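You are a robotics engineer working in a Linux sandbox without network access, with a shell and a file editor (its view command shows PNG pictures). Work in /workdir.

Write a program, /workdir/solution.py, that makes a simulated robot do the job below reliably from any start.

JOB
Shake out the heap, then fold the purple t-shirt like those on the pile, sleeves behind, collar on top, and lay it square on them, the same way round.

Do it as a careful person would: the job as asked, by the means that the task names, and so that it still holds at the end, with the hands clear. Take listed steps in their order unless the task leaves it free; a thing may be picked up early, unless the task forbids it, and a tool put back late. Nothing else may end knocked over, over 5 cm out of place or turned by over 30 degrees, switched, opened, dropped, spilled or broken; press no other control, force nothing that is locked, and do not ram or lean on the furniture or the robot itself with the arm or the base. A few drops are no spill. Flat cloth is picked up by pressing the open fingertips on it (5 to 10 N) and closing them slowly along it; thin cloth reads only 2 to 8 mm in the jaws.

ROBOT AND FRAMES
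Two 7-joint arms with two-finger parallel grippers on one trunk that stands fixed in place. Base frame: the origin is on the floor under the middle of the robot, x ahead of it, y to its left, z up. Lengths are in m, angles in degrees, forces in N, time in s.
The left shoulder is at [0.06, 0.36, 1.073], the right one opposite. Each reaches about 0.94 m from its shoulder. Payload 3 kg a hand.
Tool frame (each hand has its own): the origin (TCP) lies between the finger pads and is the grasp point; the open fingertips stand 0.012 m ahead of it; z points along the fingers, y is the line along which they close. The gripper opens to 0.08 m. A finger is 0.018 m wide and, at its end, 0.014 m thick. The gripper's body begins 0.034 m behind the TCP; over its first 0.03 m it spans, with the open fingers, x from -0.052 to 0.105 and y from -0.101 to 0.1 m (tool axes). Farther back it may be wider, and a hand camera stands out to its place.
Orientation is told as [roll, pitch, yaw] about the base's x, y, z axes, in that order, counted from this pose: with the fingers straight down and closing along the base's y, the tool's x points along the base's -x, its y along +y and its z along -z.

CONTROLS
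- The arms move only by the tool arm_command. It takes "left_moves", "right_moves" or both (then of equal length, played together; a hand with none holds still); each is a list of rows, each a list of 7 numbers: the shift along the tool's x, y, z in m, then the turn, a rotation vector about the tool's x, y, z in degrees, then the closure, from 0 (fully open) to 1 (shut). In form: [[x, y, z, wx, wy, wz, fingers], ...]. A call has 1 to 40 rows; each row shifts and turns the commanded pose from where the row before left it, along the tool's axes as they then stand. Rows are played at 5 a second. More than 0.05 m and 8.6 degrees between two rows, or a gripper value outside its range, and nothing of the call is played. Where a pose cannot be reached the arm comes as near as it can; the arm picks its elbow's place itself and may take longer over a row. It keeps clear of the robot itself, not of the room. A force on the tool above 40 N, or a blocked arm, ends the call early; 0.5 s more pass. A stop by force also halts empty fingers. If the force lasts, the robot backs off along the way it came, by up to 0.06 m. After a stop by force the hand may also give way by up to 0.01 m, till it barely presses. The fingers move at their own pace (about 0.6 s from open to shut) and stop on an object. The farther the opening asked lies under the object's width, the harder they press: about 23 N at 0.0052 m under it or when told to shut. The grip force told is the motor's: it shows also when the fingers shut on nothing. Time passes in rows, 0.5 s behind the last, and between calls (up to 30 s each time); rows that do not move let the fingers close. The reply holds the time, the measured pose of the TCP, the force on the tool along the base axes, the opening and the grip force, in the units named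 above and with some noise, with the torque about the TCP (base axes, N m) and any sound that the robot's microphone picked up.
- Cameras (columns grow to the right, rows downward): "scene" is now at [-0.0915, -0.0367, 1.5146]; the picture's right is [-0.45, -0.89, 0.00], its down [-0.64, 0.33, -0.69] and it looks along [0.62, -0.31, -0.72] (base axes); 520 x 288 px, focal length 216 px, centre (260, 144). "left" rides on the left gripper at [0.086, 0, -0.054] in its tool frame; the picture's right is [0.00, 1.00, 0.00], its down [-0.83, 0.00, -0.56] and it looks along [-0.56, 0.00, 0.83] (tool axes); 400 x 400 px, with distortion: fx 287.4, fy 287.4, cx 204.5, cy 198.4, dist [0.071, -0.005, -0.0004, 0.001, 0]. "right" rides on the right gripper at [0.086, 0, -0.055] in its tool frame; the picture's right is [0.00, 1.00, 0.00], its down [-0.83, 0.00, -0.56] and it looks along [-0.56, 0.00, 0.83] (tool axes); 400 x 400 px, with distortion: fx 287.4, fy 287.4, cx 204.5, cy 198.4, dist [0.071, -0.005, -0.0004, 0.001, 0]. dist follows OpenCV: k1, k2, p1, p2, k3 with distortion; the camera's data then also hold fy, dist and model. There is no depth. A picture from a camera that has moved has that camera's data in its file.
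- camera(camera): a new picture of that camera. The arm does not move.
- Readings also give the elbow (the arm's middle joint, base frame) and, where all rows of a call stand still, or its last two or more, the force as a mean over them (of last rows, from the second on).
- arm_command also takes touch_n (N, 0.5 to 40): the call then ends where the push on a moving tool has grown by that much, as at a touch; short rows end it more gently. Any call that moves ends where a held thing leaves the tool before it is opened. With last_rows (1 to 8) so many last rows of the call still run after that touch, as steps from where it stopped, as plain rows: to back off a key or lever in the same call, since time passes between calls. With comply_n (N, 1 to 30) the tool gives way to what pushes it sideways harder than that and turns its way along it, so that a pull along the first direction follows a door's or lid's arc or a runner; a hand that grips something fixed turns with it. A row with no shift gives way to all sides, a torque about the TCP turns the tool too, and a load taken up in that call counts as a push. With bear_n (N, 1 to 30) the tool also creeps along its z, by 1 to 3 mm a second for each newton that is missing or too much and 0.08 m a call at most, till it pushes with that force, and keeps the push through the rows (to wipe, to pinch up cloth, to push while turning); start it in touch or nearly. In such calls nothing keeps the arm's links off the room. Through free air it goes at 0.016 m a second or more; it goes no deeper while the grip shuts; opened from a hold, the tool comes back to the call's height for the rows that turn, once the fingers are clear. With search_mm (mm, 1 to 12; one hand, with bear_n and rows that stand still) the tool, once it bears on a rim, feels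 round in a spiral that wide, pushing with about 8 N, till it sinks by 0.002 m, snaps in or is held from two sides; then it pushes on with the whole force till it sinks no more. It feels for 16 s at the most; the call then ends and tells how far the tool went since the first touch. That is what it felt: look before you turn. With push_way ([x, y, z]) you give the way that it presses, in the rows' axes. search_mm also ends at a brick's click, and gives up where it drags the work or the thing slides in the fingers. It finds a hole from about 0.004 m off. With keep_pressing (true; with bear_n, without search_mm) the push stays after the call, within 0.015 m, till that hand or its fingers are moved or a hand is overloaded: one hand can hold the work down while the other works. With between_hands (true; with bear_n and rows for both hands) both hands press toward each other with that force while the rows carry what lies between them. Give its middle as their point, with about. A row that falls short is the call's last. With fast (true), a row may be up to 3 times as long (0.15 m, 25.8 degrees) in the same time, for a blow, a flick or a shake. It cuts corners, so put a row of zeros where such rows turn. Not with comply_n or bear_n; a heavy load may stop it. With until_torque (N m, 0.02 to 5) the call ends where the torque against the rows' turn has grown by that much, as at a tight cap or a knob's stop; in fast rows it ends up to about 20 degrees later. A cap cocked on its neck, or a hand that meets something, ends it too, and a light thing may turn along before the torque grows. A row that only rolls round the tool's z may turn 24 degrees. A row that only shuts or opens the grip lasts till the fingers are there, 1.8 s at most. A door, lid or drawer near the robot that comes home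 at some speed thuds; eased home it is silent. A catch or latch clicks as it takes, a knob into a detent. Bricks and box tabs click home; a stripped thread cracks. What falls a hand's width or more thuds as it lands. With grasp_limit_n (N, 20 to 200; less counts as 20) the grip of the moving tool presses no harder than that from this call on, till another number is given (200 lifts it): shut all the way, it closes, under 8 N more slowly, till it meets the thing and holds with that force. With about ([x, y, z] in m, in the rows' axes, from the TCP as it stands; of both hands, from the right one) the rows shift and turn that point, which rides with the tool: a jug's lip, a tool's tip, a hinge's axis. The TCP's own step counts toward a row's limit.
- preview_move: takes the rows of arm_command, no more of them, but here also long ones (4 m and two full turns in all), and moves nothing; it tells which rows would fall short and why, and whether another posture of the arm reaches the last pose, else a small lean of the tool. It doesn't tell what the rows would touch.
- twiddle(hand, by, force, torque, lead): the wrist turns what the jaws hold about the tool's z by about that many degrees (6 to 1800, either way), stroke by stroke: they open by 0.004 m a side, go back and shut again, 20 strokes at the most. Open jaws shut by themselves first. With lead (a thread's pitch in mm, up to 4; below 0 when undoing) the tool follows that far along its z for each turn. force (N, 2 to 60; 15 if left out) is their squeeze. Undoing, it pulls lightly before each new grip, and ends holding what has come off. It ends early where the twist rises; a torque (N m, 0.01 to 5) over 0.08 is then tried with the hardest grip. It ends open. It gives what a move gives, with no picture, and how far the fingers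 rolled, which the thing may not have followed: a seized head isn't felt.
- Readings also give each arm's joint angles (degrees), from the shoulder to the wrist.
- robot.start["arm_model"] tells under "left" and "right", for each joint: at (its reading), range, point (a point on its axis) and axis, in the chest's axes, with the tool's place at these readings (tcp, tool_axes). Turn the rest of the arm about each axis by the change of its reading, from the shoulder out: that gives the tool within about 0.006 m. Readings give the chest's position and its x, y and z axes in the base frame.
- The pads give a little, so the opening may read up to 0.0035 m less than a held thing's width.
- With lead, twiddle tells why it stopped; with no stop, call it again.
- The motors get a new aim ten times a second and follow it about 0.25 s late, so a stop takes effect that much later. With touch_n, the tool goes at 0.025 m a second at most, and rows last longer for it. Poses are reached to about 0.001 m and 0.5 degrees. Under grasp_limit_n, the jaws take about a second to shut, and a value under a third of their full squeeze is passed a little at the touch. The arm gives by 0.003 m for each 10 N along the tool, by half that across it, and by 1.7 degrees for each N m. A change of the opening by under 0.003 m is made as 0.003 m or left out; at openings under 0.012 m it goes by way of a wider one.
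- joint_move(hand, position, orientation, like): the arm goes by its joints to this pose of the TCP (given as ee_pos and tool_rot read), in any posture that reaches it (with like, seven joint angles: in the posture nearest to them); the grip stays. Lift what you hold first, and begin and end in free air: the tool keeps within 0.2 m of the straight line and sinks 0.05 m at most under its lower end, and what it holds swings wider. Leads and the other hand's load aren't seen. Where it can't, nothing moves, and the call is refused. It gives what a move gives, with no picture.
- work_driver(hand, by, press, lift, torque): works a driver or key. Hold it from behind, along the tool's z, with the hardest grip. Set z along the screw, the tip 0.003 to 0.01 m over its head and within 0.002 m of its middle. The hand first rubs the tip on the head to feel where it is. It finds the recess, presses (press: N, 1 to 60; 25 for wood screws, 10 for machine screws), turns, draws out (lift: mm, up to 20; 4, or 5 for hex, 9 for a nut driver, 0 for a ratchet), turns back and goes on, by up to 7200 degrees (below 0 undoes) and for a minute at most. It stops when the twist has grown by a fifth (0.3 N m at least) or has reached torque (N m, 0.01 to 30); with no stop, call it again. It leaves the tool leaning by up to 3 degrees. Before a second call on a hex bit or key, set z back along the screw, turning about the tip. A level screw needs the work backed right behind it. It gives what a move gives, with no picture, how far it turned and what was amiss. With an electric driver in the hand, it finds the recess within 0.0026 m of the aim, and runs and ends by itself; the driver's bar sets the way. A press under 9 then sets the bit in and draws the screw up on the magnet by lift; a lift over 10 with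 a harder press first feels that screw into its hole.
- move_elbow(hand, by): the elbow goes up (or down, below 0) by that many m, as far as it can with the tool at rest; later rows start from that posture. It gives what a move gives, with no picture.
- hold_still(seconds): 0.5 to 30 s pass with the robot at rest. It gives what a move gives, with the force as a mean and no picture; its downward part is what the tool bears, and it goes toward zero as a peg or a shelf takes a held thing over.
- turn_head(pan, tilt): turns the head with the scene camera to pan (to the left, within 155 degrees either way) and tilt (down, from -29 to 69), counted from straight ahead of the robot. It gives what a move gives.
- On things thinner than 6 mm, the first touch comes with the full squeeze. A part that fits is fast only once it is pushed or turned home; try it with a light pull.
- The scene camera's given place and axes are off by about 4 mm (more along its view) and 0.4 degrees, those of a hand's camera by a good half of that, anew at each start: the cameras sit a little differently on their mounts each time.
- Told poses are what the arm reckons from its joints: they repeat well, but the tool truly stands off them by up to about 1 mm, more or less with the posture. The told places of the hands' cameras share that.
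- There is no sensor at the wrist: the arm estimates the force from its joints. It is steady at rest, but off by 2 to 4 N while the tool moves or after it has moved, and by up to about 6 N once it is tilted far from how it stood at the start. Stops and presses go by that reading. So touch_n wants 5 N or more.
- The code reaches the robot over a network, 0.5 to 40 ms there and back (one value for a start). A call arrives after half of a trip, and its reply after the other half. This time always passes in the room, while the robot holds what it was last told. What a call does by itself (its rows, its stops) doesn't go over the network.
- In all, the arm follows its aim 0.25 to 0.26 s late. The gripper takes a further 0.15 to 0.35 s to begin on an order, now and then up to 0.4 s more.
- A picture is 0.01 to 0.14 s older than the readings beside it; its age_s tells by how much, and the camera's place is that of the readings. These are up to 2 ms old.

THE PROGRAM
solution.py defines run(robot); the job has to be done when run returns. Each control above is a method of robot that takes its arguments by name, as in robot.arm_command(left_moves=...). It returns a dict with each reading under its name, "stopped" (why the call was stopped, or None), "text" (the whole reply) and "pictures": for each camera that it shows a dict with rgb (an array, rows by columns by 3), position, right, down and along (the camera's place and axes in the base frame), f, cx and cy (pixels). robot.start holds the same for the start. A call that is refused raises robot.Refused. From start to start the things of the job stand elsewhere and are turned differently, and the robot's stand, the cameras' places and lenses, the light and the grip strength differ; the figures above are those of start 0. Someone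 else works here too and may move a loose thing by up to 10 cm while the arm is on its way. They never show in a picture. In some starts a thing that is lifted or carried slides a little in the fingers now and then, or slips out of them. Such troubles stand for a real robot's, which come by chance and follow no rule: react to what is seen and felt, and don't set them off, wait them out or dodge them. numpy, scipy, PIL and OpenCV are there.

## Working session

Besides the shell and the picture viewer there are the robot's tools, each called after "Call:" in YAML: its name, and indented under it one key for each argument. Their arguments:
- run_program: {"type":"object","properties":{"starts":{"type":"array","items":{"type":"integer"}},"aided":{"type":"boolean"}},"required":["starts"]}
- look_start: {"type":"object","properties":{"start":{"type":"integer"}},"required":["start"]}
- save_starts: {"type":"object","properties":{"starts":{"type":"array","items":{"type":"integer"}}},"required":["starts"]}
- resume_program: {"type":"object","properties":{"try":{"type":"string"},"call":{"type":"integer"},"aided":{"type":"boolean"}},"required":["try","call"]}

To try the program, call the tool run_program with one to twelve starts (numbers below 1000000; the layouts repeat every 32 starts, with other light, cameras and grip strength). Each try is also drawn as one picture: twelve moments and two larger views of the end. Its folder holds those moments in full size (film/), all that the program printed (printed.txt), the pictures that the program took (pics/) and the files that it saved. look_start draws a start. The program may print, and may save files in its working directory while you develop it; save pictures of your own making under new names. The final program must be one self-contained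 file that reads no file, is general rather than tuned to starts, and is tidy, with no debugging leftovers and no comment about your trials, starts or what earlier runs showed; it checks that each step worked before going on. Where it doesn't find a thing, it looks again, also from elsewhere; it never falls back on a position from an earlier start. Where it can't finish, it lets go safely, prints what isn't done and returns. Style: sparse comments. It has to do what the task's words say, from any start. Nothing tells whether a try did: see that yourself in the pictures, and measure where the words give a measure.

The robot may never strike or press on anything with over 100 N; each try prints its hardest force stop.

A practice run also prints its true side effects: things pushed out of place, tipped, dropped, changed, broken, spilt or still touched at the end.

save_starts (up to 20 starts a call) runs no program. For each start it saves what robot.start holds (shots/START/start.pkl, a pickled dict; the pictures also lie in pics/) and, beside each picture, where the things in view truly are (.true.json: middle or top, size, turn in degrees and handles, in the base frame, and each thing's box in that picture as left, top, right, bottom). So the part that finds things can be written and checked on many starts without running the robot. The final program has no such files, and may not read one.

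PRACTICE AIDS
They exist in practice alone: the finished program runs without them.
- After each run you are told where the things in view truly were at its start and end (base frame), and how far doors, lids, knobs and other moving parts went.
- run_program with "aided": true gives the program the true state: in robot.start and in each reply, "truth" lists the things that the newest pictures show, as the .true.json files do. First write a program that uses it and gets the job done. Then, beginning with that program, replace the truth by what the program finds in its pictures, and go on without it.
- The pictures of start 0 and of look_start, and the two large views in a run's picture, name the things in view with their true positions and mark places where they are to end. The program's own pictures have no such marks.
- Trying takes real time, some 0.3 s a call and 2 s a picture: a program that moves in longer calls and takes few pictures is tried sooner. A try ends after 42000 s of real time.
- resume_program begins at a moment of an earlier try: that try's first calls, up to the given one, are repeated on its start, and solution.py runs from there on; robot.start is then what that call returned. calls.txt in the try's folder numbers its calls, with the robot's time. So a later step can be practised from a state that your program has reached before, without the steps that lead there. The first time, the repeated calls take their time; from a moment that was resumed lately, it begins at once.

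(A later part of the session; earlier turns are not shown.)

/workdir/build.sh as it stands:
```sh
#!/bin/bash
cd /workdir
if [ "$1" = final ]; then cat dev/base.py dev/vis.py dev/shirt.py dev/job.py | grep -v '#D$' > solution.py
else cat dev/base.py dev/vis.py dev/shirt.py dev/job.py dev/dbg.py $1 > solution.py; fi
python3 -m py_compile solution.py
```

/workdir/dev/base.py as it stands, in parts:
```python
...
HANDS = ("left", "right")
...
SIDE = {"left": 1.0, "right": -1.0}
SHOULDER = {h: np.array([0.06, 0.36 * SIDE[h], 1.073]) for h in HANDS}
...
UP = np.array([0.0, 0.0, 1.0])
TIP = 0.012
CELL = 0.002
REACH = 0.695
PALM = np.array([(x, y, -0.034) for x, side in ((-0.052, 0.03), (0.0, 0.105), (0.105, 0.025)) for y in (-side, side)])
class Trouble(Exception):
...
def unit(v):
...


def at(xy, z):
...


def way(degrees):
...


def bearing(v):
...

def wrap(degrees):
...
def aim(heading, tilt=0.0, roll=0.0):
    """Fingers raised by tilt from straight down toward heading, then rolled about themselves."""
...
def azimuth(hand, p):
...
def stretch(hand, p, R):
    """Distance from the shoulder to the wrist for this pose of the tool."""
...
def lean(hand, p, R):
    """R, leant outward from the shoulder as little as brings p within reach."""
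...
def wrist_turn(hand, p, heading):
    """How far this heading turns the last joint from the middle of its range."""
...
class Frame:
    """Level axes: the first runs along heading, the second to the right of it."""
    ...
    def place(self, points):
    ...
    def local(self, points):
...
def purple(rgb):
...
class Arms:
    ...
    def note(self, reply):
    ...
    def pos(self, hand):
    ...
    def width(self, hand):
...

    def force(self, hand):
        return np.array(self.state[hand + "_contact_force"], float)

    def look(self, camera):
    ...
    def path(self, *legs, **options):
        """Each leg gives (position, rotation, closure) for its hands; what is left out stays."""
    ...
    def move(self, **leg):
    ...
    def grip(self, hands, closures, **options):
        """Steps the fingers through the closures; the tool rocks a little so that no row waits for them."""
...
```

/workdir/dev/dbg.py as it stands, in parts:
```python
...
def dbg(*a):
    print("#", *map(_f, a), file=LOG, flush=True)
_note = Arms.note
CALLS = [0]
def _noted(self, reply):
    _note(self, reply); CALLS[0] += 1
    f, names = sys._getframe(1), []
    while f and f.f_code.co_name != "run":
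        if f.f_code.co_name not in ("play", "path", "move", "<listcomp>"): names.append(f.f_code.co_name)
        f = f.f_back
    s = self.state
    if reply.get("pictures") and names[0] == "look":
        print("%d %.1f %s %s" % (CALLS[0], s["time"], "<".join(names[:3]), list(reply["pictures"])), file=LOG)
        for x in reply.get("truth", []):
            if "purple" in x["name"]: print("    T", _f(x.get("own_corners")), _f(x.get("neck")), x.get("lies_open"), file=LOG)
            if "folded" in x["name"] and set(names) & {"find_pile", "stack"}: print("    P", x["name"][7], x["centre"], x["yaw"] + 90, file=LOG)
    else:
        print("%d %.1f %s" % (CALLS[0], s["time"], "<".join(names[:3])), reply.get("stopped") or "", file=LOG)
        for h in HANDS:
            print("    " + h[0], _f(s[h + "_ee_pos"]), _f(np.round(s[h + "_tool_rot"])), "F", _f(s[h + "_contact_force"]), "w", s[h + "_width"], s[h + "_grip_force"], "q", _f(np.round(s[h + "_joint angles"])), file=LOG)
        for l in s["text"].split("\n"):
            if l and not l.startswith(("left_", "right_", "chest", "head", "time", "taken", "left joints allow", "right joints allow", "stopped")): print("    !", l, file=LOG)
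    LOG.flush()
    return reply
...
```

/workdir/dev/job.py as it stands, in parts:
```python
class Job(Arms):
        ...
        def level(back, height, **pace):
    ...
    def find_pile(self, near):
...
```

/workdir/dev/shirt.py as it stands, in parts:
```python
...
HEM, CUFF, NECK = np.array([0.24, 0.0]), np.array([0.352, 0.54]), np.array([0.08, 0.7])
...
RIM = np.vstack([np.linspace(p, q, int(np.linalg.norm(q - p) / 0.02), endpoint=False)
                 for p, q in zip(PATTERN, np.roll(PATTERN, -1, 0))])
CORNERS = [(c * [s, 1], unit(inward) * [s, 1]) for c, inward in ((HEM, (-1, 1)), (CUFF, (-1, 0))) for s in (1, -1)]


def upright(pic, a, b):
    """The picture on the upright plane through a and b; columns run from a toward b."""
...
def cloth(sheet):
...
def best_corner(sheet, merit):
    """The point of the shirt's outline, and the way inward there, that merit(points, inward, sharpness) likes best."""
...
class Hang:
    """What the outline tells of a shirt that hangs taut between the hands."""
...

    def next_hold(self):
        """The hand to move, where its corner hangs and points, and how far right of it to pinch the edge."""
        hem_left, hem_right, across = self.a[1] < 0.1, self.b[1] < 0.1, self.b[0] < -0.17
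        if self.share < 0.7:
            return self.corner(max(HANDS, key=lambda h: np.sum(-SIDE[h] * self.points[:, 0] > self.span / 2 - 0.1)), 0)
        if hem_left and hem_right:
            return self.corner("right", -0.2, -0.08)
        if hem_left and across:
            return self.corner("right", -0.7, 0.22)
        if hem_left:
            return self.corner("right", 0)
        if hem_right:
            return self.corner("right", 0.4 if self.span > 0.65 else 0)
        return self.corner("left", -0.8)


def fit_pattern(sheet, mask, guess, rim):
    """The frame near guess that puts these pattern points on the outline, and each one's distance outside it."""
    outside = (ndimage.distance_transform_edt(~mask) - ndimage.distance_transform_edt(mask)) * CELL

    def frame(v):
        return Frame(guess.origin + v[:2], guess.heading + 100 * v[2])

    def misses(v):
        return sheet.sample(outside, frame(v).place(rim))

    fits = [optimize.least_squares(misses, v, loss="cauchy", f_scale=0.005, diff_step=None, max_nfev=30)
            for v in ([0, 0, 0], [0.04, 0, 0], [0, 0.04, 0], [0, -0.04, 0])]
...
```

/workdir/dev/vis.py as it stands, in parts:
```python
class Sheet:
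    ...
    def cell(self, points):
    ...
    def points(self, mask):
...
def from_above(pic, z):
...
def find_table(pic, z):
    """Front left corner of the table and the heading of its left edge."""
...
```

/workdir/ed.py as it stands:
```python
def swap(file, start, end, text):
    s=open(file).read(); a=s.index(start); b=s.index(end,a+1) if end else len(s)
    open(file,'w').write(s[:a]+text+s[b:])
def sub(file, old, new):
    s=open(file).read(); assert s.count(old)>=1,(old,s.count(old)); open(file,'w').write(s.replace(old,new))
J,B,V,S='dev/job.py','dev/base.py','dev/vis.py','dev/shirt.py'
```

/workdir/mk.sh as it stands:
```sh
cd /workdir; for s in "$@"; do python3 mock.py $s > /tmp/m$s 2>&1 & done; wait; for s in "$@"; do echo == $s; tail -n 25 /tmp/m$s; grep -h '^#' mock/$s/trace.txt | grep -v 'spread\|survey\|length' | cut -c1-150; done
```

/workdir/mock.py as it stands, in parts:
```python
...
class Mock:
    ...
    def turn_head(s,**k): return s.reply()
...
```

View /workdir/pics/m.png

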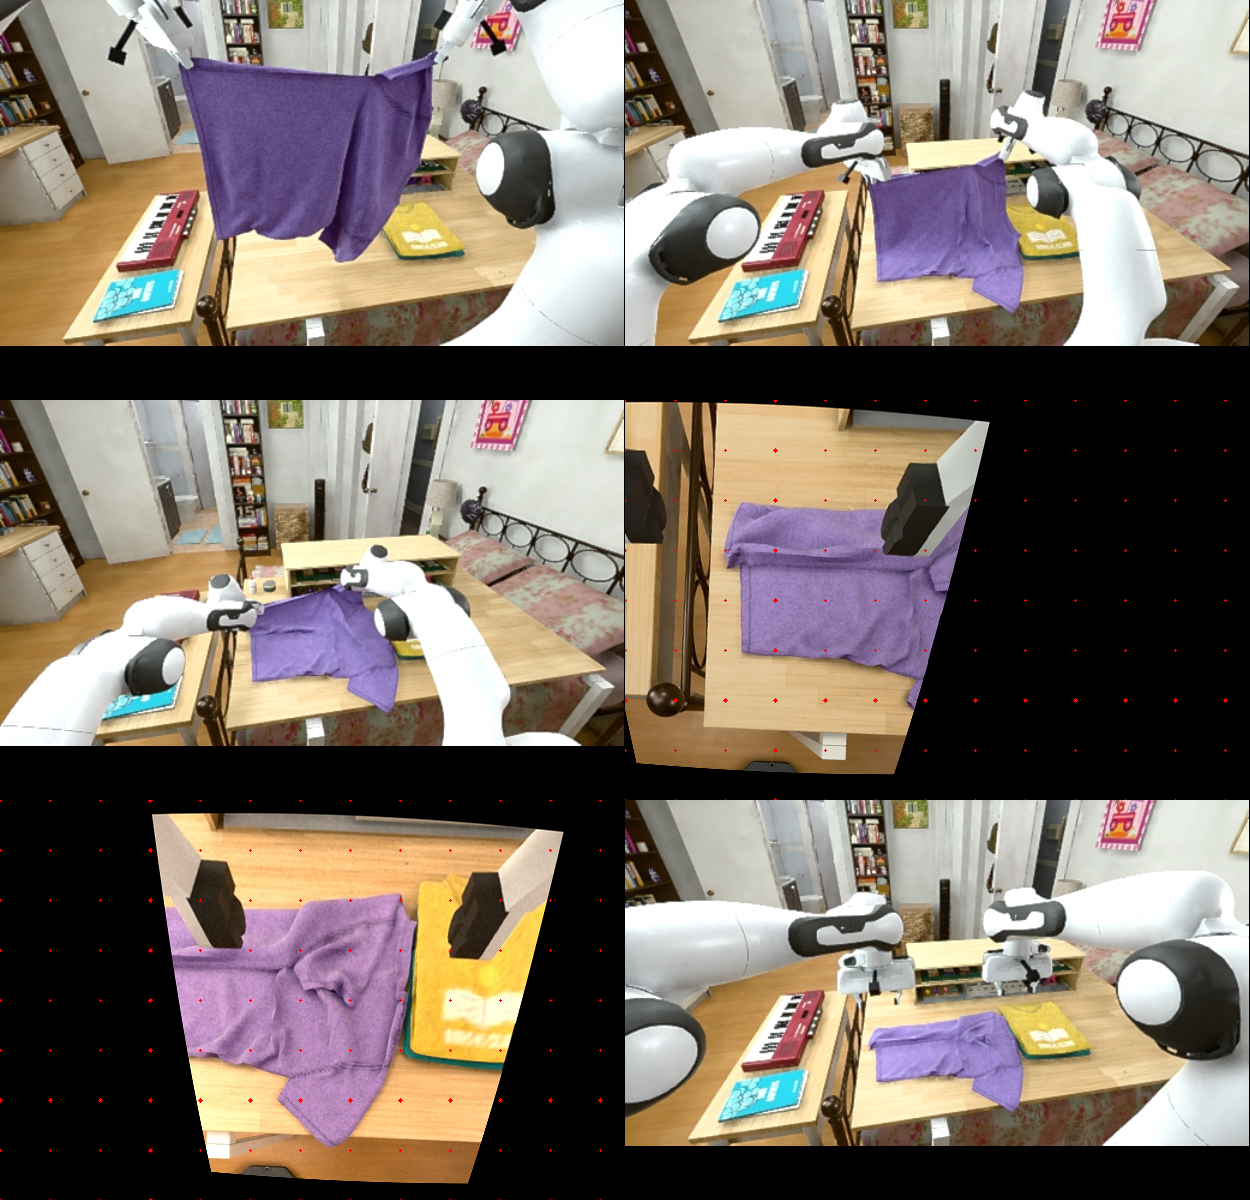

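```bash
cd /workdir && cp dev/job.py dev/job_old.py && python3 - <<'E'
from ed import *
sub(S,'''CORNERS = [(c * [s, 1], unit(inward) * [s, 1]) for c, inward in ((HEM, (-1, 1)), (CUFF, (-1, 0))) for s in (1, -1)]
''','''FOLD = 0.14
''')
swap(S,'    def next_hold(self):','def fit_pattern','''    def tangled(self):
        return self.share < 0.66 or self.mask.sum() * CELL ** 2 < 0.165

    def next_hold(self):
        """The hand to move, where its corner hangs and points, and how far right of it to pinch the edge."""
        hem_left, hem_right, across = self.a[1] < 0.1, self.b[1] < 0.1, self.b[0] < -0.17
        if hem_left and hem_right or self.span < 0.48 and self.points[:, 1].max() > 0.59:
            return self.corner("right", 0.3)
        if self.tangled():
            return self.corner("right", 0)
        if hem_left and across:
            return self.corner("right", -0.7, 0.22)
        if hem_left:
            return self.corner("right", 0)
        if hem_right:
            return self.corner("right", 0.4 if self.span > 0.65 else 0)
        return self.corner("left", -0.8)


''')
open('dev/pile.py','w').write('''

def pushed(pile, arcs):
    """Where the pile lies after these pushes, each (direction from its heading, length, degrees of turn a metre)."""
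    for direction, length, bend in arcs:
        turn = length * bend
        pile = Frame(pile.origin + length * np.sinc(turn / 360) * way(pile.heading + direction + turn / 2), pile.heading + turn)
    return pile


def offset(pile, goal):
    return at(pile.origin - goal.origin, 0.003 * wrap(pile.heading - goal.heading))


def plan_pushes(pile, goal, directions):
    """The arcs in these directions that bring the pile nearest to goal, and how near that is."""
    def arcs(v):
        return [(direction, length, 1000 * bend) for direction, (length, bend) in zip(directions, v.reshape(-1, 2))]

    n = len(directions)
    fit = optimize.least_squares(lambda v: np.r_[offset(pushed(pile, arcs(v)), goal), 0.02 * v], [0.05, 0.0] * n,
                                 bounds=([0, -0.16] * n, [0.4, 0.16] * n))
    return arcs(fit.x), np.linalg.norm(fit.fun)
''')
open('dev/job.py','w').write('''

class Bench(Arms):
    """The arms at the table: looking at it, and taking hold of cloth."""

    def spot(self, depth, across, height):
        return at(self.table.place([depth, across]), self.top + height)

    def pose(self, hand, p, heading, tilt=0.0):
        R = lean(hand, p, aim(heading, tilt))
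        return at(p, max(p[2], self.top + 0.015 - (PALM @ R[2]).min())), R

    def rest(self, hand):
        return self.spot(0.02, 0.3 - 0.38 * SIDE[hand], 0.3), aim(-50 * SIDE[hand]), 0.0

    def pair(self, depth, across, height, span, tilt=25):
        return {h: self.pose(h, self.spot(depth, across - SIDE[h] * span / 2, height), self.table.heading - 60 * SIDE[h], tilt)
                for h in HANDS}

    def view(self, *hands, height=0.004):
        """The table as these hands' cameras show it, each place taken from the nearest that sees it."""
        sheets = [from_above(self.look(h), self.top + height) for h in hands]
        sheet = sheets[0]
        places = sheet.place(np.moveaxis(np.indices(sheet.seen.shape), 0, -1))
        far = [np.linalg.norm(places - self.pos(h), axis=-1) + 9 * ~s.seen for h, s in zip(hands, sheets)]
        sheet.rgb = np.choose(np.argmin(far, 0)[..., None], [s.rgb for s in sheets])
        sheet.seen = (np.min(far, 0) < 9) & (self.table.local(places)[..., 0] < 0.57)
        snap(sheet)  #D
        return sheet

    def overview(self, left=0.14, right=0.58, height=0.004):
        self.move(**{h: (self.spot(0.175, across, 0.47), aim(self.table.heading, -15), 0.0) for h, across in zip(HANDS, (left, right))})
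        return self.view(*HANDS, height=height)

    def survey(self):
        self.top = 0.745
        self.move(left=([0.45, 0.04, 1.2], aim(0, -15)), right=([0.58, -0.64, 1.2], aim(0, -15)))
        left = self.look("left")
        self.table = Frame(*find_table(left, self.top))
        self.move(left=(self.spot(0.08, 0.1, 0.04), aim(0)))
        self.path(dict(left=(self.spot(0.08, 0.1, -0.01),), speed=0.012, ease=0), touch_n=5)
        self.top = self.pos("left")[2] - TIP - 0.0007 + 0.0003 * self.force("left")[2]
        self.table = Frame(*find_table(left, self.top))
        self.hem_line = max(0.04, self.table.local([0.7, 0.13])[1])
        self.home, self.size = find_pile(self.look("right"), self.top + 0.036)
        self.pile = self.home
        self.note(self.robot.turn_head(pan=-12, tilt=28))
        self.move(left=(self.pos("left") + UP * 0.12,))
        dbg("survey", self.top, self.table, self.home, self.size)  #D

    def stance(self, hand, point, heading, freedom=30, tilt=0):
        """The rotation for a pinch: closing across heading as nearly as reach allows, both fingertips level."""
        p = at(point, self.top + TIP)

        def cost(option):
            flip, turn, slant = option
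            return (2000 * max(stretch(hand, p, aim(heading + flip + turn, slant)) - REACH, 0) + abs(turn) / 3
                    + abs(slant - tilt) / 4 + flip / 12 + 3 * max(abs(wrist_turn(hand, p, heading + flip + turn)) - 138, 0))

        flip, turn, slant = min(((f, t, s) for f in (0, 180) for t in range(-freedom, freedom + 1, 15)
                                 for s in range(-36, 19, 6)), key=cost)
        return aim(heading + flip + turn, slant)

    def pinch(self, goals, opening=0.055):
        """Presses the open fingertips down and closes them along the cloth; goals gives each hand its stance."""
        closure = 1 - opening / 0.08
        turned = {h: self.stance(h, *goal) for h, goal in goals.items()}
        low = {h: at(goals[h][0], self.top + 0.009 * abs(R[2, 0])) - TIP * R[:, 2] for h, R in turned.items()}
        mark([g[0] for g in goals.values()])  #D
        self.path({h: (low[h] + UP * 0.07, R, closure) for h, R in turned.items()},
                  {h: (low[h] + UP * 0.006,) for h in goals} | {"speed": 0.12})
        try:
            self.grip(goals, [closure, closure, *np.arange(closure, 0.85, 0.09), 1, 1, 1], bear_n=6)
        except Trouble:
            self.path({h: (self.pos(h) + UP * 0.003,) for h in goals})
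        self.squeeze(*goals)

    def squeeze(self, *hands):
        if min(self.state[h + "_grip_force"] for h in hands) < 14:
            self.grip(hands, [1] * 6)
        self.check(*hands)

    def check(self, *hands):
        for hand in hands:
            if self.width(hand) < 0.001:
                raise Trouble(f"the {hand} hand holds nothing")

    def release(self, *hands, rise=0.08):
        self.path({h: (self.pos(h) + UP * 0.002, None, 0.5) for h in hands},
                  {h: (self.pos(h) + UP * 0.01,) for h in hands} | {"rows": 3, "ease": 0},
                  {h: (self.pos(h) + UP * rise,) for h in hands} | {"speed": 0.2})


class PileWork(Bench):
    """The pile lies out of the left hand's reach, so it is slid to where it is needed and back."""

    def see_pile(self, near):
        for height in (0.42, 0.55):
            self.move(right=(at(near.origin - [0.3 * height, 0], self.top + height), aim(0, -15), 0.0))
            found = find_pile(self.look("right"), self.top + 0.036)
            if found:
                self.pile = found[0]
                dbg("pile", near, *found)  #D
                return
        raise Trouble("the pile is not in view")

    def pusher(self, pile, direction, gap, height, tilt):
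        reach = self.size[direction % 180 // 90] / 2 + 0.016 + gap
        R = aim(pile.heading + direction, tilt)
        return at(pile.origin - reach * way(pile.heading + direction), self.top + height) - TIP * R[:, 2], R, 0.0

    def push(self, arcs, tilt=0):
        """Pushes one side of the pile along the arcs with the open fingers; tells where it should then lie."""
        direction, low = arcs[0][0], 0.008 + 0.0001 * tilt
        course = [self.pile]
        for _, length, bend in arcs:
            count = int(length / 0.022) + 1
            course += [pushed(course[-1], [(direction, length * (i + 1) / count, bend)]) for i in range(count)]

        def leg(pile, gap, height, **pace):
            return {"right": self.pusher(pile, direction, gap, height, tilt)} | pace

        self.path(leg(course[0], 0.025, 0.12), leg(course[0], 0.025, low, speed=0.14), leg(course[0], 0, low, speed=0.06, ease=0),
                  *[leg(pile, 0, low, speed=0.14, ease=0) for pile in course[1:]],
                  leg(course[-1], 0.025, low, speed=0.1), leg(course[-1], 0.03, 0.12))
        return course[-1]

    def drag(self, goal):
        """Draws the pile toward goal with the fingertips pressed on its top."""
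        step = at(goal - self.pile.origin, 0) * 1.2
        p = at(self.pile.origin, self.top + 0.04 + TIP) + 0.02 * unit(step)
        R = lean("right", p, aim(azimuth("right", p)))
        self.path({"right": (p + UP * 0.05, R, 0.0)}, {"right": (p + UP * 0.004,), "speed": 0.1})
        self.path({"right": (p,), "rows": 4}, {"right": (p + step,), "speed": 0.08}, bear_n=6)
        self.move(right=(self.pos("right") + UP * 0.06,))
        return Frame(goal, self.pile.heading)

    def park_pile(self):
        """Makes room for the length of the shirt."""
        corners = self.pile.place(self.size / 2 * [[1, -1], [-1, -1]])
        lack = self.hem_line + 0.745 - self.table.local(corners)[:, 1].min()
        if lack > 0.015:
            turn = np.clip(self.table.heading + 4 - self.pile.heading, -100 * lack, 100 * lack)
            length = lack - 0.002 * abs(turn)
            self.pile = self.push([(-90, length, turn / length)])
            self.see_pile(self.pile)  #D

    def fetch_pile(self, goal):
        self.see_pile(self.pile)
        for _ in range(6):
            if np.linalg.norm(offset(self.pile, goal)) < 0.025:
                return
            arcs, miss = plan_pushes(self.pile, goal, (90, 90))
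            dbg("plan", arcs, miss)  #D
            if np.linalg.norm(self.pile.origin - goal.origin) < 0.1 and miss > 0.015:
                arcs = min((plan_pushes(self.pile, goal, (d,)) for d in (0, 90, 180)), key=lambda plan: plan[1])[0]
            elif miss > 0.015 or stretch("right", *self.pusher(self.pile, 90, 0.025, 0.008, 0)[:2]) > REACH + 0.005:
                self.see_pile(self.drag(goal.origin + 0.24 * way((goal.heading + self.pile.heading) / 2 - 88)))
                continue
            self.see_pile(self.push(arcs))
        raise Trouble("the pile would not come within reach of both hands")

    def return_pile(self):
        arcs = min((plan_pushes(self.pile, self.home, (-90, -90, d)) for d in (0, 180)), key=lambda plan: plan[1])[0]
        dbg("return", arcs)  #D
        for stroke in (arcs[:2], arcs[2:]):
            if sum(arc[1] for arc in stroke) > 0.01:
                self.pile = self.push(stroke, tilt=30)
                self.move(right=(at(self.pile.origin - [0.1, 0], self.top + 0.42), aim(0, -15), 0.0))  #D
                self.view("right", height=0.05)  #D


class Opening(PileWork):
    """From the heap to a hold by one hem corner and the shoulder above it."""

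    def pick_up(self):
        """Takes the heap by its top, or a shirt that lies flatter by a corner."""
        sheet = self.overview()
        mask = ndimage.binary_fill_holes(cloth(sheet))
        middle = sheet.place(np.unravel_index(np.argmax(ndimage.distance_transform_edt(mask)), mask.shape))[:2]
        if mask.sum() * CELL ** 2 < 0.08:
            self.path(dict(left=self.rest("left"), right=self.pose("right", at(middle, self.top + 0.16), 0) + (0.0,)),
                      dict(right=(at(middle, self.top + 0.042),), speed=0.2))
            self.grip(["right"], [0.4, 1, 1, 1, 1, 1])
            if self.width("right") > 0.001:
                return
            sheet = self.overview()

        def merit(p, inward, sharp):
            depth, across = self.table.local(p).T
            handy = (np.linalg.norm(p - SHOULDER["right"][:2], axis=1) < 0.78) & (depth > 0.02) & (across > 0.1)
            clear = (abs(self.pile.local(p)) > self.size / 2 + 0.06).any(1)
            return np.linalg.norm(p - middle, axis=1) + 0.04 * sharp + handy + clear

        tip, inward = best_corner(sheet, merit)
        self.move(left=self.rest("left"))
        self.pinch({"right": (tip + 0.03 * inward, bearing(inward))}, opening=0.07)

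    def shake(self):
        """Lifts the shirt in the right hand, shakes it and tells how far it hangs down."""
        top = self.spot(0.15, 0.27, 0.85)
        jolts = [dict(right=(top - UP * dip,), speed=0.6, ease=0) for dip in (0.11, 0, 0.11, 0)]
        self.path(dict(right=(at(self.pos("right"), max(self.pos("right")[2], self.top + 0.13)),), ease=0.2),
                  dict(right=self.pose("right", top, azimuth("right", top), 40), left=self.rest("left")), *jolts, dict(rows=2))
        self.check("right")
        sheet = upright(self.look("scene"), top + [0, 0.1, 0], top - [0, 0.1, 0])
        length = top[2] - sheet.points(cloth(sheet))[:, 2].min()
        dbg("length", length)  #D
        return length

    def take_tail(self, hand, length):
        """Trails the lowest end of the hanging shirt on the table and pinches that."""
        toward = self.table.heading - 90
        start = self.table.place([0.15, 0.11 if hand == "left" else 0.16])
        end = start + min(length, 0.4) * way(toward)
        watch = {hand: (at(start + 0.05 * way(toward), self.top + 0.27), aim(toward if hand == "left" else 0, -8), 0.0)}
        trail = dict(right=self.pose("right", at(end, self.top + max(length - 0.19, 0.15)), azimuth("right", end), 20), speed=0.25)
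        self.path(dict(right=self.pose("right", at(start, self.top + length + 0.05), azimuth("right", start), 30), speed=0.3),
                  watch | trail)
        if hand == "right":
            self.path(dict(right=(at(end, self.top + 0.2), aim(0))), dict(right=(at(end, self.top + 0.21), None, 0.0), rows=4), watch)
        tip, inward = best_corner(self.view(hand), lambda p, inward, sharp: 0.04 * sharp - p @ way(toward))
        self.pinch({hand: (tip + 0.02 * inward, toward + np.clip(wrap(bearing(inward) - toward), -45, 45), 45)})

    def spread(self, span, widest):
        """Holds the shirt up, shakes it and draws it taut; gives its outline and the span."""
        low = min(self.pos(h)[2] for h in HANDS)
        jolts = [self.pair(0.1, 0.32, height, span) | {"speed": 0.6, "ease": 0} for height in (0.64, 0.74)]
        self.path({h: (self.pos(h) + UP * 0.12,) for h in HANDS if self.pos(h)[2] < low + 0.05} | {"ease": 0.2},
                  self.pair(0.1, 0.32, 0.74, span), *jolts, {"rows": 2})
        while True:
            self.check(*HANDS)
            mask = cloth(upright(self.look("scene"), self.pos("left"), self.pos("right")))
            sag = np.argmax(mask[:, 265:285].any(1)) * CELL
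            pull = (self.force("left") - self.force("right"))[:2] @ self.table.axes[1] / 2
            dbg("spread", span, sag, pull)  #D
            if sag < 0.014 or pull > 3.0 or span > widest - 0.005:
                return mask, span
            span = min(span + np.clip(0.7 * sag, 0.015, 0.04), widest)
            self.path(self.pair(0.1, 0.32, 0.74, span) | {"speed": 0.15, "rows": 3})

    def regrasp(self, hand, along, depth, sideways, onward):
        """Trails the shirt onto the table and moves one hand to a free corner, or onward along the edge from it."""
        span = self.span()
        expected = unit([1, -sideways]) @ self.table.axes
        across = np.clip(0.3 - 0.08 * SIDE[hand] - along - onward / 2, max(span / 2 - 0.12, 0.2), span / 2 + 0.1)
        self.path(self.pair(-0.03, max(across, 0.28), depth + 0.1, span),
                  self.pair(-0.03, max(across, 0.28), depth - 0.03, span) | {"speed": 0.25},
                  self.pair(0.34, across, max(depth - 0.2 - 0.15 * onward, 0.1), span, 10) | {"speed": 0.25})
        self.release(hand, rise=0.04)
        goal = self.table.place([0.06, across + along])
        watched = self.table.place([0.06, across + along + onward / 2])
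        heading = np.clip(azimuth(hand, watched), -35, 35)
        self.move(**{hand: self.pose(hand, at(watched - 0.03 * way(heading), self.top + 0.3), heading, -12) + (0.0,)})
        sheet = self.view(hand)
        tip, inward = best_corner(sheet, lambda p, inward, sharp:
                                  0.06 * sharp + 0.06 * inward @ expected - np.linalg.norm(p - goal, axis=1) / 2 - 0.4 * p[:, 0])
        dbg("regrasp", hand, goal, tip, self.table.local(tip))  #D
        heading = np.clip(bearing(inward), -45, 45)
        if onward:
            tip, inward = best_corner(sheet, lambda p, inward, sharp:
                                      0.1 * (p - tip) @ way(-100) - abs(np.linalg.norm(p - tip, axis=1) - onward))
            heading = 45
        point = tip + 0.02 * inward
        point += self.table.axes[0] * max(0.015 - self.table.local(point)[0], 0)
        self.pinch({hand: (point, heading, 45)})
        return np.hypot(depth, along + onward - SIDE[hand] * span / 2) - 0.025

    def open_out(self):
        if not 0.001 < self.width("right") < 0.025:
            self.pick_up()
        length = self.shake()
        for _ in range(3):
            if length > 0.72:
                break
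            self.take_tail("right", length)
            length = self.shake()
        self.take_tail("left", length)
        hang = Hang(*self.spread(min(self.span() + 0.04, 0.75), 0.8))
        for count in range(5):
            step = hang.next_hold()
            dbg("hold", hang.a, hang.b, hang.share, hang.tangled(), step)  #D
            if count and hang.tangled():
                break
            span = self.regrasp(*step)
            if step[-1]:
                return self.spread(0.59, 0.68)
            hang = Hang(*self.spread(span - 0.03, min(span + 0.08, 0.8)))
        raise Trouble("the shirt did not open out")


class Job(Opening):
    def lay_out(self, hem):
        """Draws the shirt over the table's front edge until it lies flat; the left hand holds it hem from its middle."""
        shirt = Frame(self.table.place([HEM[0] + 0.015, self.hem_line]), self.table.heading + 4)
        held = {"left": (hem, 0.015), "right": (FOLD, 0.01 + np.sqrt(self.span() ** 2 - (hem - FOLD) ** 2))}

        def leg(back, height, farthest=1.0, **pace):
            return {h: self.pose(h, at(shirt.place([min(u - back, farthest), v]), self.top + height), shirt.heading - 75 * SIDE[h])
                    for h, (u, v) in held.items()} | pace

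        self.path(leg(0, 0.58, -0.32, speed=0.3), leg(0, 0.24, -0.32, speed=0.3))
        self.look("scene")  #D
        self.path(leg(0.07, 0.13, speed=0.2, ease=0.3), leg(0, 0.025, FOLD + 0.01, speed=0.15))
        self.check(*HANDS)
        self.release(*HANDS)
        return shirt

    def inspect(self, guess):
        """Looks at the laid shirt: its frame, its inner points in that, whether the print shows, and whether it lies well."""
        sheet = self.overview()
        mask = ndimage.binary_fill_holes(cloth(sheet))
        body = RIM[(RIM[:, 0] < 0.1) & (RIM[:, 0] > -HEM[0] - 0.01) & (abs(RIM[:, 1] - 0.42) > 0.05)]
        shirt, misses = fit_pattern(sheet, mask, guess, body)
        outline = shirt.local(sheet.outline(mask))
        crease = np.array([outline[abs(outline[:, 1] - v) < 0.02, 0].max(initial=0) for v in np.arange(0.05, 0.65, 0.05)])
        printed = (abs(shirt.local(sheet.points(sheet.seen & ~purple(sheet.rgb))) - [-0.02, 0.45]) < [0.1, 0.13]).all(1).sum()
        dbg("flat", guess, shirt, np.mean(abs(misses) < 0.012), crease, printed)  #D
        mark(shirt.place(RIM), 1)  #D
        good = np.mean(abs(misses) < 0.015) > 0.7 and np.abs(crease - FOLD).max() < 0.03
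        return shirt, shirt.local(sheet.points(ndimage.distance_transform_edt(mask) * CELL > 0.016)), printed > 60, good

    def turn_over(self, shirt, inner):
        """Lifts the shirt by the near fold line and lays it on its other face, which folds that side in."""
        line = inner[abs(inner[:, 0] + FOLD) < 0.004, 1]
        if len(line) == 0 or np.ptp(line) < 0.5:
            raise Trouble("the shirt lies crumpled")
        self.pinch({"left": (shirt.place([-FOLD, line.min()]), shirt.heading - 90, 0),
                    "right": (shirt.place([-FOLD, line.max() - 0.004]), shirt.heading + 90, 0, -6)}, opening=0.045)
        self.spread(self.span() - 0.005, 0.66)
        return self.lay_out(FOLD)

    def fold_side(self, shirt, inner):
        """Draws the shirt nearer by its near side and folds that in, with its sleeve."""
        on_table = inner[(self.table.local(shirt.place(inner)) > [0.015, 0.02]).all(1)]
        held = {h: on_table[np.argmin((on_table - corner) @ unit(inward) + 0.3 * np.linalg.norm(on_table - corner, axis=1))]
                for h, corner, inward in (("left", HEM * [-1, 1], [1, 1]), ("right", CUFF * [-1, 1], [1, -0.4]))}
        line = np.median([inner[abs(inner[:, 1] - v) < 0.02, 0].max() for v in np.arange(0.1, 0.6, 0.05)]) + 0.016 - 2 * FOLD
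        dbg("side", held, line)  #D
        self.pinch({h: (shirt.place(held[h]), shirt.heading - 20 * SIDE[h], 0) for h in HANDS}, opening=0.045)
        shirt = Frame(self.table.place([0.025 - line, self.table.local(shirt.origin)[1]]), self.table.heading)

        def leg(outward, upward, height, **pace):
            return {h: (at(shirt.place([line + outward * (u - line), v]), self.top + height + upward * abs(u - line)),)
                    for h, (u, v) in held.items()} | pace

        self.path({h: (self.pos(h) + UP * 0.02,) for h in HANDS} | {"speed": 0.1}, leg(1, 0, 0.035, speed=0.12),
                  leg(0.6, 0.6, 0.025, speed=0.2, ease=0.2), leg(0, 0.88, 0.015, speed=0.2, ease=0),
                  leg(-0.6, 0.55, 0.02, speed=0.15, ease=0), leg(-0.97, 0, 0.03, speed=0.12, ease=0.3))
        self.check(*HANDS)
        self.release(*HANDS)
        return Frame(shirt.place([line + FOLD, 0]), shirt.heading)

    def end_corners(self, sheet, shirt, end):
        """Points just inside the near and the far corner at the hem's end (-1) or the collar's (1)."""
        inner = shirt.local(sheet.points(ndimage.distance_transform_edt(ndimage.binary_fill_holes(cloth(sheet))) * CELL > 0.02))
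        return {h: inner[np.argmax(inner @ [-SIDE[h], end])] for h in HANDS}

    def fold_across(self, shirt):
        """Draws the strip to the left by its hem and lays the hem on the shoulders."""
        sheet = self.overview(height=0.008)
        hem = self.end_corners(sheet, shirt, -1)
        length = shirt.local(sheet.outline(cloth(sheet)))[:, 1].max() - 0.04 - np.mean([hem[h][1] for h in HANDS])
        dbg("strip", hem, self.end_corners(sheet, shirt, 1), length)  #D
        self.pinch({h: (shirt.place(hem[h]), shirt.heading) for h in HANDS})
        end = shirt.local(self.table.place([0.16, self.hem_line + 0.3]))[1]

        def leg(back, height, **pace):
            return {h: self.pose(h, at(shirt.place([hem[h][0], end - back * length]), self.top + 0.035 + height * length), shirt.heading)
                    for h in HANDS} | pace

        self.path({h: (self.pos(h) + UP * 0.06,) for h in HANDS} | {"speed": 0.12, "ease": 0.2}, leg(0.56, 0.58, speed=0.18))
        self.check(*HANDS)
        self.look("scene")  #D
        self.path(leg(0.5, 0.44, speed=0.2, ease=0.2), leg(0.22, 0.24, speed=0.2, ease=0), leg(0, 0, speed=0.15, ease=0.3))
        self.look("scene")  #D
        self.release(*HANDS)

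    def lay_legs(self, pile, span, length):
        """Hand places that lay the hanging packet on the pile, collar first."""
        return [{h: at(pile.place([ahead + 0.02 - length / 2, -SIDE[h] * span / 2]), self.top + 0.065 + height) for h in HANDS}
                for ahead, height in ((length, length), (0.45 * length, 0.5 * length), (0, 0))]

    def handy_place(self, packet):
        """Where the pile is in reach of both hands, safely on the table and clear of the packet."""
        def cost(pile):
            first, _, last = [leg["left"] for leg in self.lay_legs(pile, 0.24, 0.35)]
            reach = max(np.linalg.norm(first - SHOULDER["left"]), np.linalg.norm(last - SHOULDER["left"]) + 0.02, 0.88)
            return reach + 0.01 * max(-67 - azimuth("left", last), 0) - 0.2 * self.table.local(pile.origin)[0]

        options = []
        for heading in range(5, 40, 3):
            for depth in np.arange(0.09, 0.2, 0.01):
                places = (Frame(self.table.place([depth, across]), heading) for across in np.arange(0.45, 1.2, 0.005))
                options.append(next(p for p in places if (abs(p.local(packet)) > self.size / 2 + 0.02).any(1).all()))
        dbg("handy", min(map(cost, options)), min(options, key=cost))  #D
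        return min(options, key=cost)

    def stack(self, shirt):
        sheet = self.overview(0.12, 0.5, 0.012)
        outline = sheet.outline(cloth(sheet))
        corners = self.end_corners(sheet, shirt, -1)
        span = np.linalg.norm(corners["left"] - corners["right"])
        length = shirt.local(outline)[:, 1].max() + 0.02 - np.mean([corners[h][1] for h in HANDS])
        dbg("packet", corners, self.end_corners(sheet, shirt, 1), length)  #D
        self.move(left=self.rest("left"))
        self.fetch_pile(self.handy_place(outline[::5]))
        self.overview(0.12, 0.5, 0.012)  #D
        self.pinch({h: (shirt.place(corners[h]), shirt.heading) for h in HANDS})
        lifted = {h: self.pose(h, at(shirt.place(corners[h] + [0, 0.2]), self.top + length + 0.09), shirt.heading) for h in HANDS}
        legs = [{h: self.pose(h, leg[h], self.pile.heading - 90) for h in HANDS} for leg in self.lay_legs(self.pile, span, length)]
        self.path({h: (self.pos(h) + UP * 0.05,) for h in HANDS} | {"speed": 0.12, "ease": 0.2}, lifted | {"speed": 0.2},
                  legs[0] | {"speed": 0.15})
        self.check(*HANDS)
        self.look("scene")  #D
        self.path(legs[1] | {"speed": 0.15, "ease": 0.2}, legs[2] | {"speed": 0.12, "ease": 0.3})
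        self.look("scene")  #D
        self.release(*HANDS)
        self.move(left=self.rest("left"), right=(at(self.pile.origin - [0.05, 0], self.top + 0.42), aim(0, -18), 0.0))
        self.view("right", height=0.05)

    def make_strip(self):
        """Ends with the shirt face down, both sides and sleeves folded onto its back."""
        self.open_out()
        shirt, inner, printed, good = self.inspect(self.lay_out(HEM[0] - 0.015))
        for count in range(3):
            was_printed = printed
            shirt, inner, printed, good = self.inspect(self.turn_over(shirt, inner))
            if not printed and (good or count):
                return self.fold_side(shirt, inner)
        raise Trouble("the shirt would not lie flat")


def run(robot):
    job = Job(robot)
    job.survey()
    try:
        job.park_pile()
        for attempt in range(3):
            try:
                shirt = job.make_strip()
                break
            except Trouble as trouble:
                print("again:", trouble)
                if job.state["time"] > 130: raise
                job.release("left", rise=0.02)
        job.fold_across(shirt)
        job.stack(shirt)
        job.return_pile()
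    except Trouble as trouble:
        print("not done:", trouble)
        job.look("scene")
''')
sub(B,'''    def force(self, hand):''','''    def span(self):
        return np.linalg.norm(self.pos("left") - self.pos("right"))

    def force(self, hand):''')
sub('dev/dbg.py','_note = Arms.note','''LAST = []
def snap(sheet):
    im = sheet.rgb[..., ::-1].copy(); im[~sheet.seen] //= 3
    LAST[:] = [sheet, im, "v%03d.jpg" % CALLS[0]]
    cv2.imwrite(LAST[2], im, [cv2.IMWRITE_JPEG_QUALITY, 95])
def mark(points, r=4):
    if not LAST: return
    for c in LAST[0].cell(np.array(points)[:, :2]): cv2.circle(LAST[1], (int(c[1]), int(c[0])), r, (0, 255, 0) if r > 1 else (0, 0, 255), 1)
    cv2.imwrite(LAST[2], LAST[1], [cv2.IMWRITE_JPEG_QUALITY, 95])
_note = Arms.note''')
sub('dev/dbg.py','{"find_pile", "stack"}','{"see_pile", "stack", "return_pile"}')
sub('build.sh','dev/shirt.py dev/job.py','dev/shirt.py dev/pile.py dev/job.py')
E
./build.sh && time bash mk.sh 0 1 2 3; nproc
```

```text
== 0
9 ['right REACH 0.72', 'right REACH 0.73']
11 ['left REACH 0.73', 'left REACH 0.76', 'right REACH 0.72']
14 ['left REACH 0.72']
54 ['left REACH 0.72', 'left REACH 0.74', 'left REACH 0.76']
57 ['left REACH 0.71', 'left REACH 0.74']
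70 ['left REACH 0.71', 'left REACH 0.74', 'left REACH 0.76']
73 ['left REACH 0.74']
86 ['left REACH 0.71', 'left REACH 0.74', 'left REACH 0.76']
89 ['left REACH 0.73']
92 ['right CLOSE 0.20', 'right CLOSE 0.21', 'right CLOSE 0.23']
94 ['left REACH 0.73', 'left REACH 0.76']
97 ['left REACH 0.72', 'left REACH 0.74']
105 ['HANDS NEAR', 'left REACH 0.74', 'left REACH 0.75']
109 ['right REACH 0.72', 'right REACH 0.73']
111 ['right REACH 0.72']
not done: the pile would not come within reach of both hands
end 185.9999999999978 Frame([0.6722,-0.7859],-0.7) ((0.709, -0.791), -4) [-0.2027,-0.8043] [0.0903,-0.4457]
# pile Frame([0.708,-0.8452],-0.8) Frame([0.7077,-0.8462],-0.7) [0.3482,0.2779]
# hold [0.24,0.0202] [-0.342,0.5203] 0.9197 False [right,-0.136,0.45,-0.7,0.22]
# regrasp right [0.5091,-0.1768] [0.47,-0.198] [0.0228,0.2944]
# flat Frame([0.7225,0.0363],-0.8) Frame([0.7611,0.0147],-0.1) 0.8148 [0.125,0.1471,0.1532,0.1572,0.1592,0.1473,0.1394,0.1375,0.1375,0.1256,0.1057,0.1
# flat Frame([0.7225,0.0363],-0.8) Frame([0.7662,0.0221],-0.8) 0.8704 [0.1147,0.113,0.1097,0.1109,0.1176,0.1222,0.121,0.1193,0.112,0.1087,0.1019,0.102
# flat Frame([0.7225,0.0363],-0.8) Frame([0.7679,0.0208],-1.5) 0.9074 [0.1193,0.1143,0.1095,0.1177,0.121,0.1239,0.1233,0.1227,0.1213,0.1129,0.1065,0.1
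# side {left:[-0.2235,0.0185],right:[-0.3166,0.5251]} -0.1607
# strip {left:[-0.1088,0.0172],right:[0.1178,0.0144]} {left:[-0.1051,0.617],right:[0.1151,0.6348]} 0.612
# packet {left:[-0.1066,0.0431],right:[0.1199,0.0403]} {left:[-0.108,0.3162],right:[0.1142,0.3338]} 0.346
# handy 0.9656 Frame([0.6184,-0.5521],23.0)
# pile Frame([0.7077,-0.8462],-0.7) Frame([0.7082,-0.8463],-0.7) [0.3478,0.2778]
# plan [[90,0.1773,141.8],[90,0.1333,-10.37]] 0.0053
# pile Frame([0.6729,-0.7858],-0.7) Frame([0.6782,-0.7953],-0.7) [0.3488,0.2778]
# plan [[90,0.1518,129.1],[90,0.1007,41.08]] 0.0045
# pile Frame([0.6729,-0.7858],-0.7) Frame([0.674,-0.7873],-0.8) [0.3486,0.2782]
# plan [[90,0.1469,127.6],[90,0.0966,52.2]] 0.0045
# pile Frame([0.6728,-0.7859],-0.8) Frame([0.6721,-0.7863],-0.7) [0.3477,0.2778]
# plan [[90,0.1429,122.8],[90,0.0992,61.99]] 0.0044
# pile Frame([0.673,-0.7858],-0.7) Frame([0.6729,-0.7858],-0.7) [0.3472,0.278]
# plan [[90,0.1447,125.6],[90,0.0971,57.14]] 0.0044
# pile Frame([0.6729,-0.7858],-0.7) Frame([0.673,-0.7858],-0.7) [0.3472,0.278]
# plan [[90,0.1449,125.7],[90,0.097,56.86]] 0.0044
# pile Frame([0.6729,-0.7858],-0.7) Frame([0.6729,-0.7858],-0.7) [0.3472,0.278]
== 1
9 ['right REACH 0.71', 'right REACH 0.73']
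11 ['left REACH 0.72', 'right REACH 0.72']
48 ['left REACH 0.71', 'left REACH 0.72']
64 ['left REACH 0.71', 'left REACH 0.72']
80 ['left REACH 0.71', 'left REACH 0.72']
86 ['right CLOSE 0.22', 'right CLOSE 0.23']
88 ['left REACH 0.72']
91 ['HANDS NEAR']
99 ['HANDS NEAR', 'left REACH 0.72']
103 ['right REACH 0.72', 'right REACH 0.73']
105 ['right REACH 0.72']
not done: the pile would not come within reach of both hands
end 184.49999999999787 Frame([0.6364,-0.7088],6.2) ((0.737, -0.573), 4) [-0.0742,-0.7748] [0.2147,-0.4352]
# pile Frame([0.7561,-0.7695],6.2) Frame([0.756,-0.7704],6.2) [0.3481,0.278]
# hold [0.24,0.0405] [-0.352,0.54] 0.8743 False [right,-0.154,0.45,-0.7,0.22]
# regrasp right [0.5213,-0.1236] [0.482,-0.124] [0.0208,0.2688]
# flat Frame([0.7071,0.1138],6.2) Frame([0.7255,0.111],8.2) 0.6852 [0.1483,0.1477,0.1572,0.1564,0.1436,0.1433,0.1415,0.1406,0.1395,0.1388,0.1459,0.143
# flat Frame([0.7071,0.1138],6.2) Frame([0.7487,0.0983],8.3) 0.6852 [0.114,0.1099,0.1091,0.1111,0.1186,0.1243,0.122,0.1173,0.1035,0.1007,0.1027,0.1066
# flat Frame([0.7071,0.1138],6.2) Frame([0.7485,0.097],8.5) 0.6852 [0.1162,0.1108,0.1096,0.1106,0.1197,0.1218,0.124,0.1151,0.105,0.0976,0.0987,0.1037]
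# side {left:[-0.2234,0.0162],right:[-0.3269,0.5063]} -0.1696
# strip {left:[-0.1026,0.0179],right:[0.1279,0.0089]} {left:[-0.1005,0.5744],right:[0.1248,0.5973]} 0.5639
# packet {left:[-0.0965,0.0642],right:[0.1262,0.0509]} {left:[-0.0971,0.3363],right:[0.1291,0.3352]} 0.3205
# handy 0.9145 Frame([0.5752,-0.4768],20.0)
# pile Frame([0.756,-0.7704],6.2) Frame([0.7561,-0.7705],6.2) [0.3483,0.2779]
# plan [[90,0.236,160],[90,0.1199,-160]] 0.0265
# pile Frame([0.6377,-0.7085],6.2) Frame([0.6565,-0.7183],6.2) [0.3487,0.2782]
# plan [[90,0.1436,130],[90,0.1124,-42.8]] 0.0046
# pile Frame([0.6376,-0.7085],6.2) Frame([0.6407,-0.7101],6.2) [0.3482,0.278]
# plan [[90,0.1364,94.7],[90,0.1066,8.628]] 0.004
# pile Frame([0.6376,-0.7085],6.2) Frame([0.6382,-0.7088],6.2) [0.3483,0.2781]
# plan [[90,0.1339,88.18],[90,0.1071,18.48]] 0.0039
# pile Frame([0.6377,-0.7085],6.2) Frame([0.6377,-0.7086],6.2) [0.3483,0.2781]
# plan [[90,0.1334,86.98],[90,0.1074,20.42]] 0.0039
# pile Frame([0.6377,-0.7085],6.2) Frame([0.6377,-0.7084],6.2) [0.3483,0.278]
# plan [[90,0.1333,87.07],[90,0.1072,20.31]] 0.0039
# pile Frame([0.6377,-0.7085],6.2) Frame([0.6377,-0.7086],6.2) [0.3483,0.2781]
== 2
9 ['right REACH 0.74', 'right REACH 0.77', 'right REACH 0.78']
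11 ['right REACH 0.74', 'right REACH 0.77']
50 ['right REACH 0.72', 'right REACH 0.73']
51 ['right REACH 0.72', 'right REACH 0.73']
66 ['right REACH 0.72', 'right REACH 0.73']
67 ['right REACH 0.72', 'right REACH 0.73']
74 ['right CLOSE 0.23']
79 ['HANDS NEAR']
87 ['HANDS NEAR']
91 ['right REACH 0.74', 'right REACH 0.77', 'right REACH 0.78']
93 ['right REACH 0.73', 'right REACH 0.76']
not done: the pile would not come within reach of both hands
end 168.09999999999883 Frame([0.6865,-0.6934],8.5) ((0.786, -0.505), 10) [-0.0697,-0.7848] [0.2168,-0.44]
# pile Frame([0.829,-0.7588],8.5) Frame([0.8286,-0.7599],8.6) [0.3481,0.2778]
# hold [0.24,0] [-0.3339,0.5507] 0.928 False [right,-0.106,0.452,-0.7,0.22]
# regrasp right [0.5437,-0.0254] [0.52,-0.044] [0.0349,0.2867]
# flat Frame([0.7269,0.1321],8.5) Frame([0.7456,0.1031],10.8) 0.8519 [0.1483,0.1528,0.1697,0.172,0.1581,0.1439,0.143,0.1412,0.1402,0.1422,0.1323,0.137
# flat Frame([0.7269,0.1321],8.5) Frame([0.7332,0.1023],12.5) 0.6852 [0.153,0.1509,0.1509,0.1514,0.151,0.1506,0.1489,0.1465,0.1429,0.1412,0.1404,0.141
# side {left:[-0.224,0.0163],right:[-0.3182,0.5157]} -0.1305
# strip {left:[-0.1045,0.0088],right:[0.1162,0.0081]} {left:[-0.0989,0.575],right:[0.1164,0.5919]} 0.5674
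# packet {left:[-0.0981,0.0294],right:[0.1258,0.039]} {left:[-0.0975,0.3023],right:[0.1281,0.316]} 0.3256
# handy 0.9088 Frame([0.6085,-0.4667],26.0)
# pile Frame([0.8286,-0.7599],8.6) Frame([0.8287,-0.7598],8.5) [0.3481,0.278]
# plan [[90,0.2631,160],[90,0.1182,-160]] 0.0313
# pile Frame([0.6876,-0.6933],8.5) Frame([0.7102,-0.704],8.5) [0.3484,0.2776]
# plan [[90,0.1494,146.1],[90,0.1105,-38.78]] 0.0048
# pile Frame([0.6876,-0.6933],8.5) Frame([0.6912,-0.6949],8.5) [0.3482,0.2778]
# plan [[90,0.1414,109.5],[90,0.1025,19.92]] 0.0041
# pile Frame([0.6876,-0.6933],8.5) Frame([0.6881,-0.6937],8.5) [0.3481,0.2777]
# plan [[90,0.1381,102.5],[90,0.1035,32.44]] 0.0041
# pile Frame([0.6876,-0.6933],8.5) Frame([0.6877,-0.6934],8.5) [0.348,0.2779]
# plan [[90,0.1373,101.1],[90,0.1038,34.52]] 0.0041
# pile Frame([0.6877,-0.6933],8.5) Frame([0.6876,-0.6932],8.6) [0.3481,0.2776]
# plan [[90,0.1371,100.9],[90,0.1038,34.62]] 0.004
# pile Frame([0.6877,-0.6932],8.6) Frame([0.6878,-0.6933],8.6) [0.3485,0.2782]
== 3
9 ['right REACH 0.71', 'right REACH 0.72']
11 ['left REACH 0.73', 'left REACH 0.76']
14 ['left REACH 0.72']
48 ['left REACH 0.71', 'left REACH 0.74', 'left REACH 0.76']
51 ['left REACH 0.74']
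64 ['left REACH 0.74', 'left REACH 0.76']
67 ['left REACH 0.74']
80 ['left REACH 0.74', 'left REACH 0.76']
83 ['left REACH 0.73']
86 ['right CLOSE 0.20', 'right CLOSE 0.21', 'right CLOSE 0.23']
88 ['left REACH 0.73', 'left REACH 0.76']
91 ['left REACH 0.72', 'left REACH 0.74']
99 ['HANDS NEAR', 'left REACH 0.73', 'left REACH 0.75']
103 ['right REACH 0.73']
105 ['right REACH 0.71']
not done: the pile would not come within reach of both hands
end 183.49999999999793 Frame([0.6405,-0.8066],-0.0) ((0.675, -0.714), -9) [-0.1886,-0.7871] [0.1048,-0.4306]
# pile Frame([0.6629,-0.8807],0.0) Frame([0.663,-0.882],0.0) [0.346,0.276]
# hold [0.2,0] [-0.352,0.54] 0.7649 False [right,-0.162,0.492,-0.7,0.22]
# regrasp right [0.4821,-0.2162] [0.464,-0.246] [0.044,0.301]
# flat Frame([0.6927,-0.0003],0.0) Frame([0.7072,-0.0341],1.4) 0.8519 [0.1692,0.1782,0.1736,0.1715,0.1741,0.1734,0.1706,0.1673,0.1621,0.1448,0.1413,0.
# flat Frame([0.6927,-0.0003],0.0) Frame([0.7317,-0.0149],0.2) 0.7222 [0.1162,0.114,0.1099,0.1117,0.1175,0.1212,0.1232,0.1149,0.1089,0.1067,0.1064,0.1
# flat Frame([0.6927,-0.0003],0.0) Frame([0.7316,-0.0154],-0.2) 0.9074 [0.1185,0.1127,0.111,0.1172,0.1194,0.1235,0.1237,0.1219,0.116,0.1083,0.1085,0.1
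# side {left:[-0.2236,0.0174],right:[-0.3137,0.5257]} -0.1634
# strip {left:[-0.1052,0.015],right:[0.1192,0.0134]} {left:[-0.1017,0.6102],right:[0.1091,0.6436]} 0.6133
# packet {left:[-0.1014,0.0408],right:[0.121,0.0393]} {left:[-0.1064,0.3138],right:[0.1042,0.3432]} 0.3454
# handy 0.9945 Frame([0.5977,-0.5701],17.0)
# pile Frame([0.663,-0.882],0.0) Frame([0.663,-0.882],0.0) [0.346,0.276]
# plan [[90,0.1713,91.72],[90,0.1488,8.722]] 0.0049
# pile Frame([0.6414,-0.8061],0.0) Frame([0.645,-0.818],0.0) [0.346,0.276]
# plan [[90,0.1425,99.1],[90,0.1109,25.94]] 0.0042
# pile Frame([0.6414,-0.8061],0.0) Frame([0.643,-0.808],0.0) [0.346,0.276]
# plan [[90,0.1389,102.4],[90,0.1042,26.57]] 0.0041
# pile Frame([0.6414,-0.8061],0.0) Frame([0.64,-0.806],0.0) [0.344,0.276]
# plan [[90,0.1347,95.18],[90,0.1059,39.38]] 0.004
# pile Frame([0.6414,-0.8061],0.0) Frame([0.643,-0.806],0.0) [0.346,0.276]
# plan [[90,0.1387,104.3],[90,0.1025,24.73]] 0.0041
# pile Frame([0.6414,-0.8061],0.0) Frame([0.64,-0.806],0.0) [0.344,0.276]
# plan [[90,0.1347,95.18],[90,0.1059,39.38]] 0.004
# pile Frame([0.6414,-0.8061],0.0) Frame([0.643,-0.806],0.0) [0.346,0.276]
2
real	1m41.671s
user	3m19.052s
sys	0m1.475s
```

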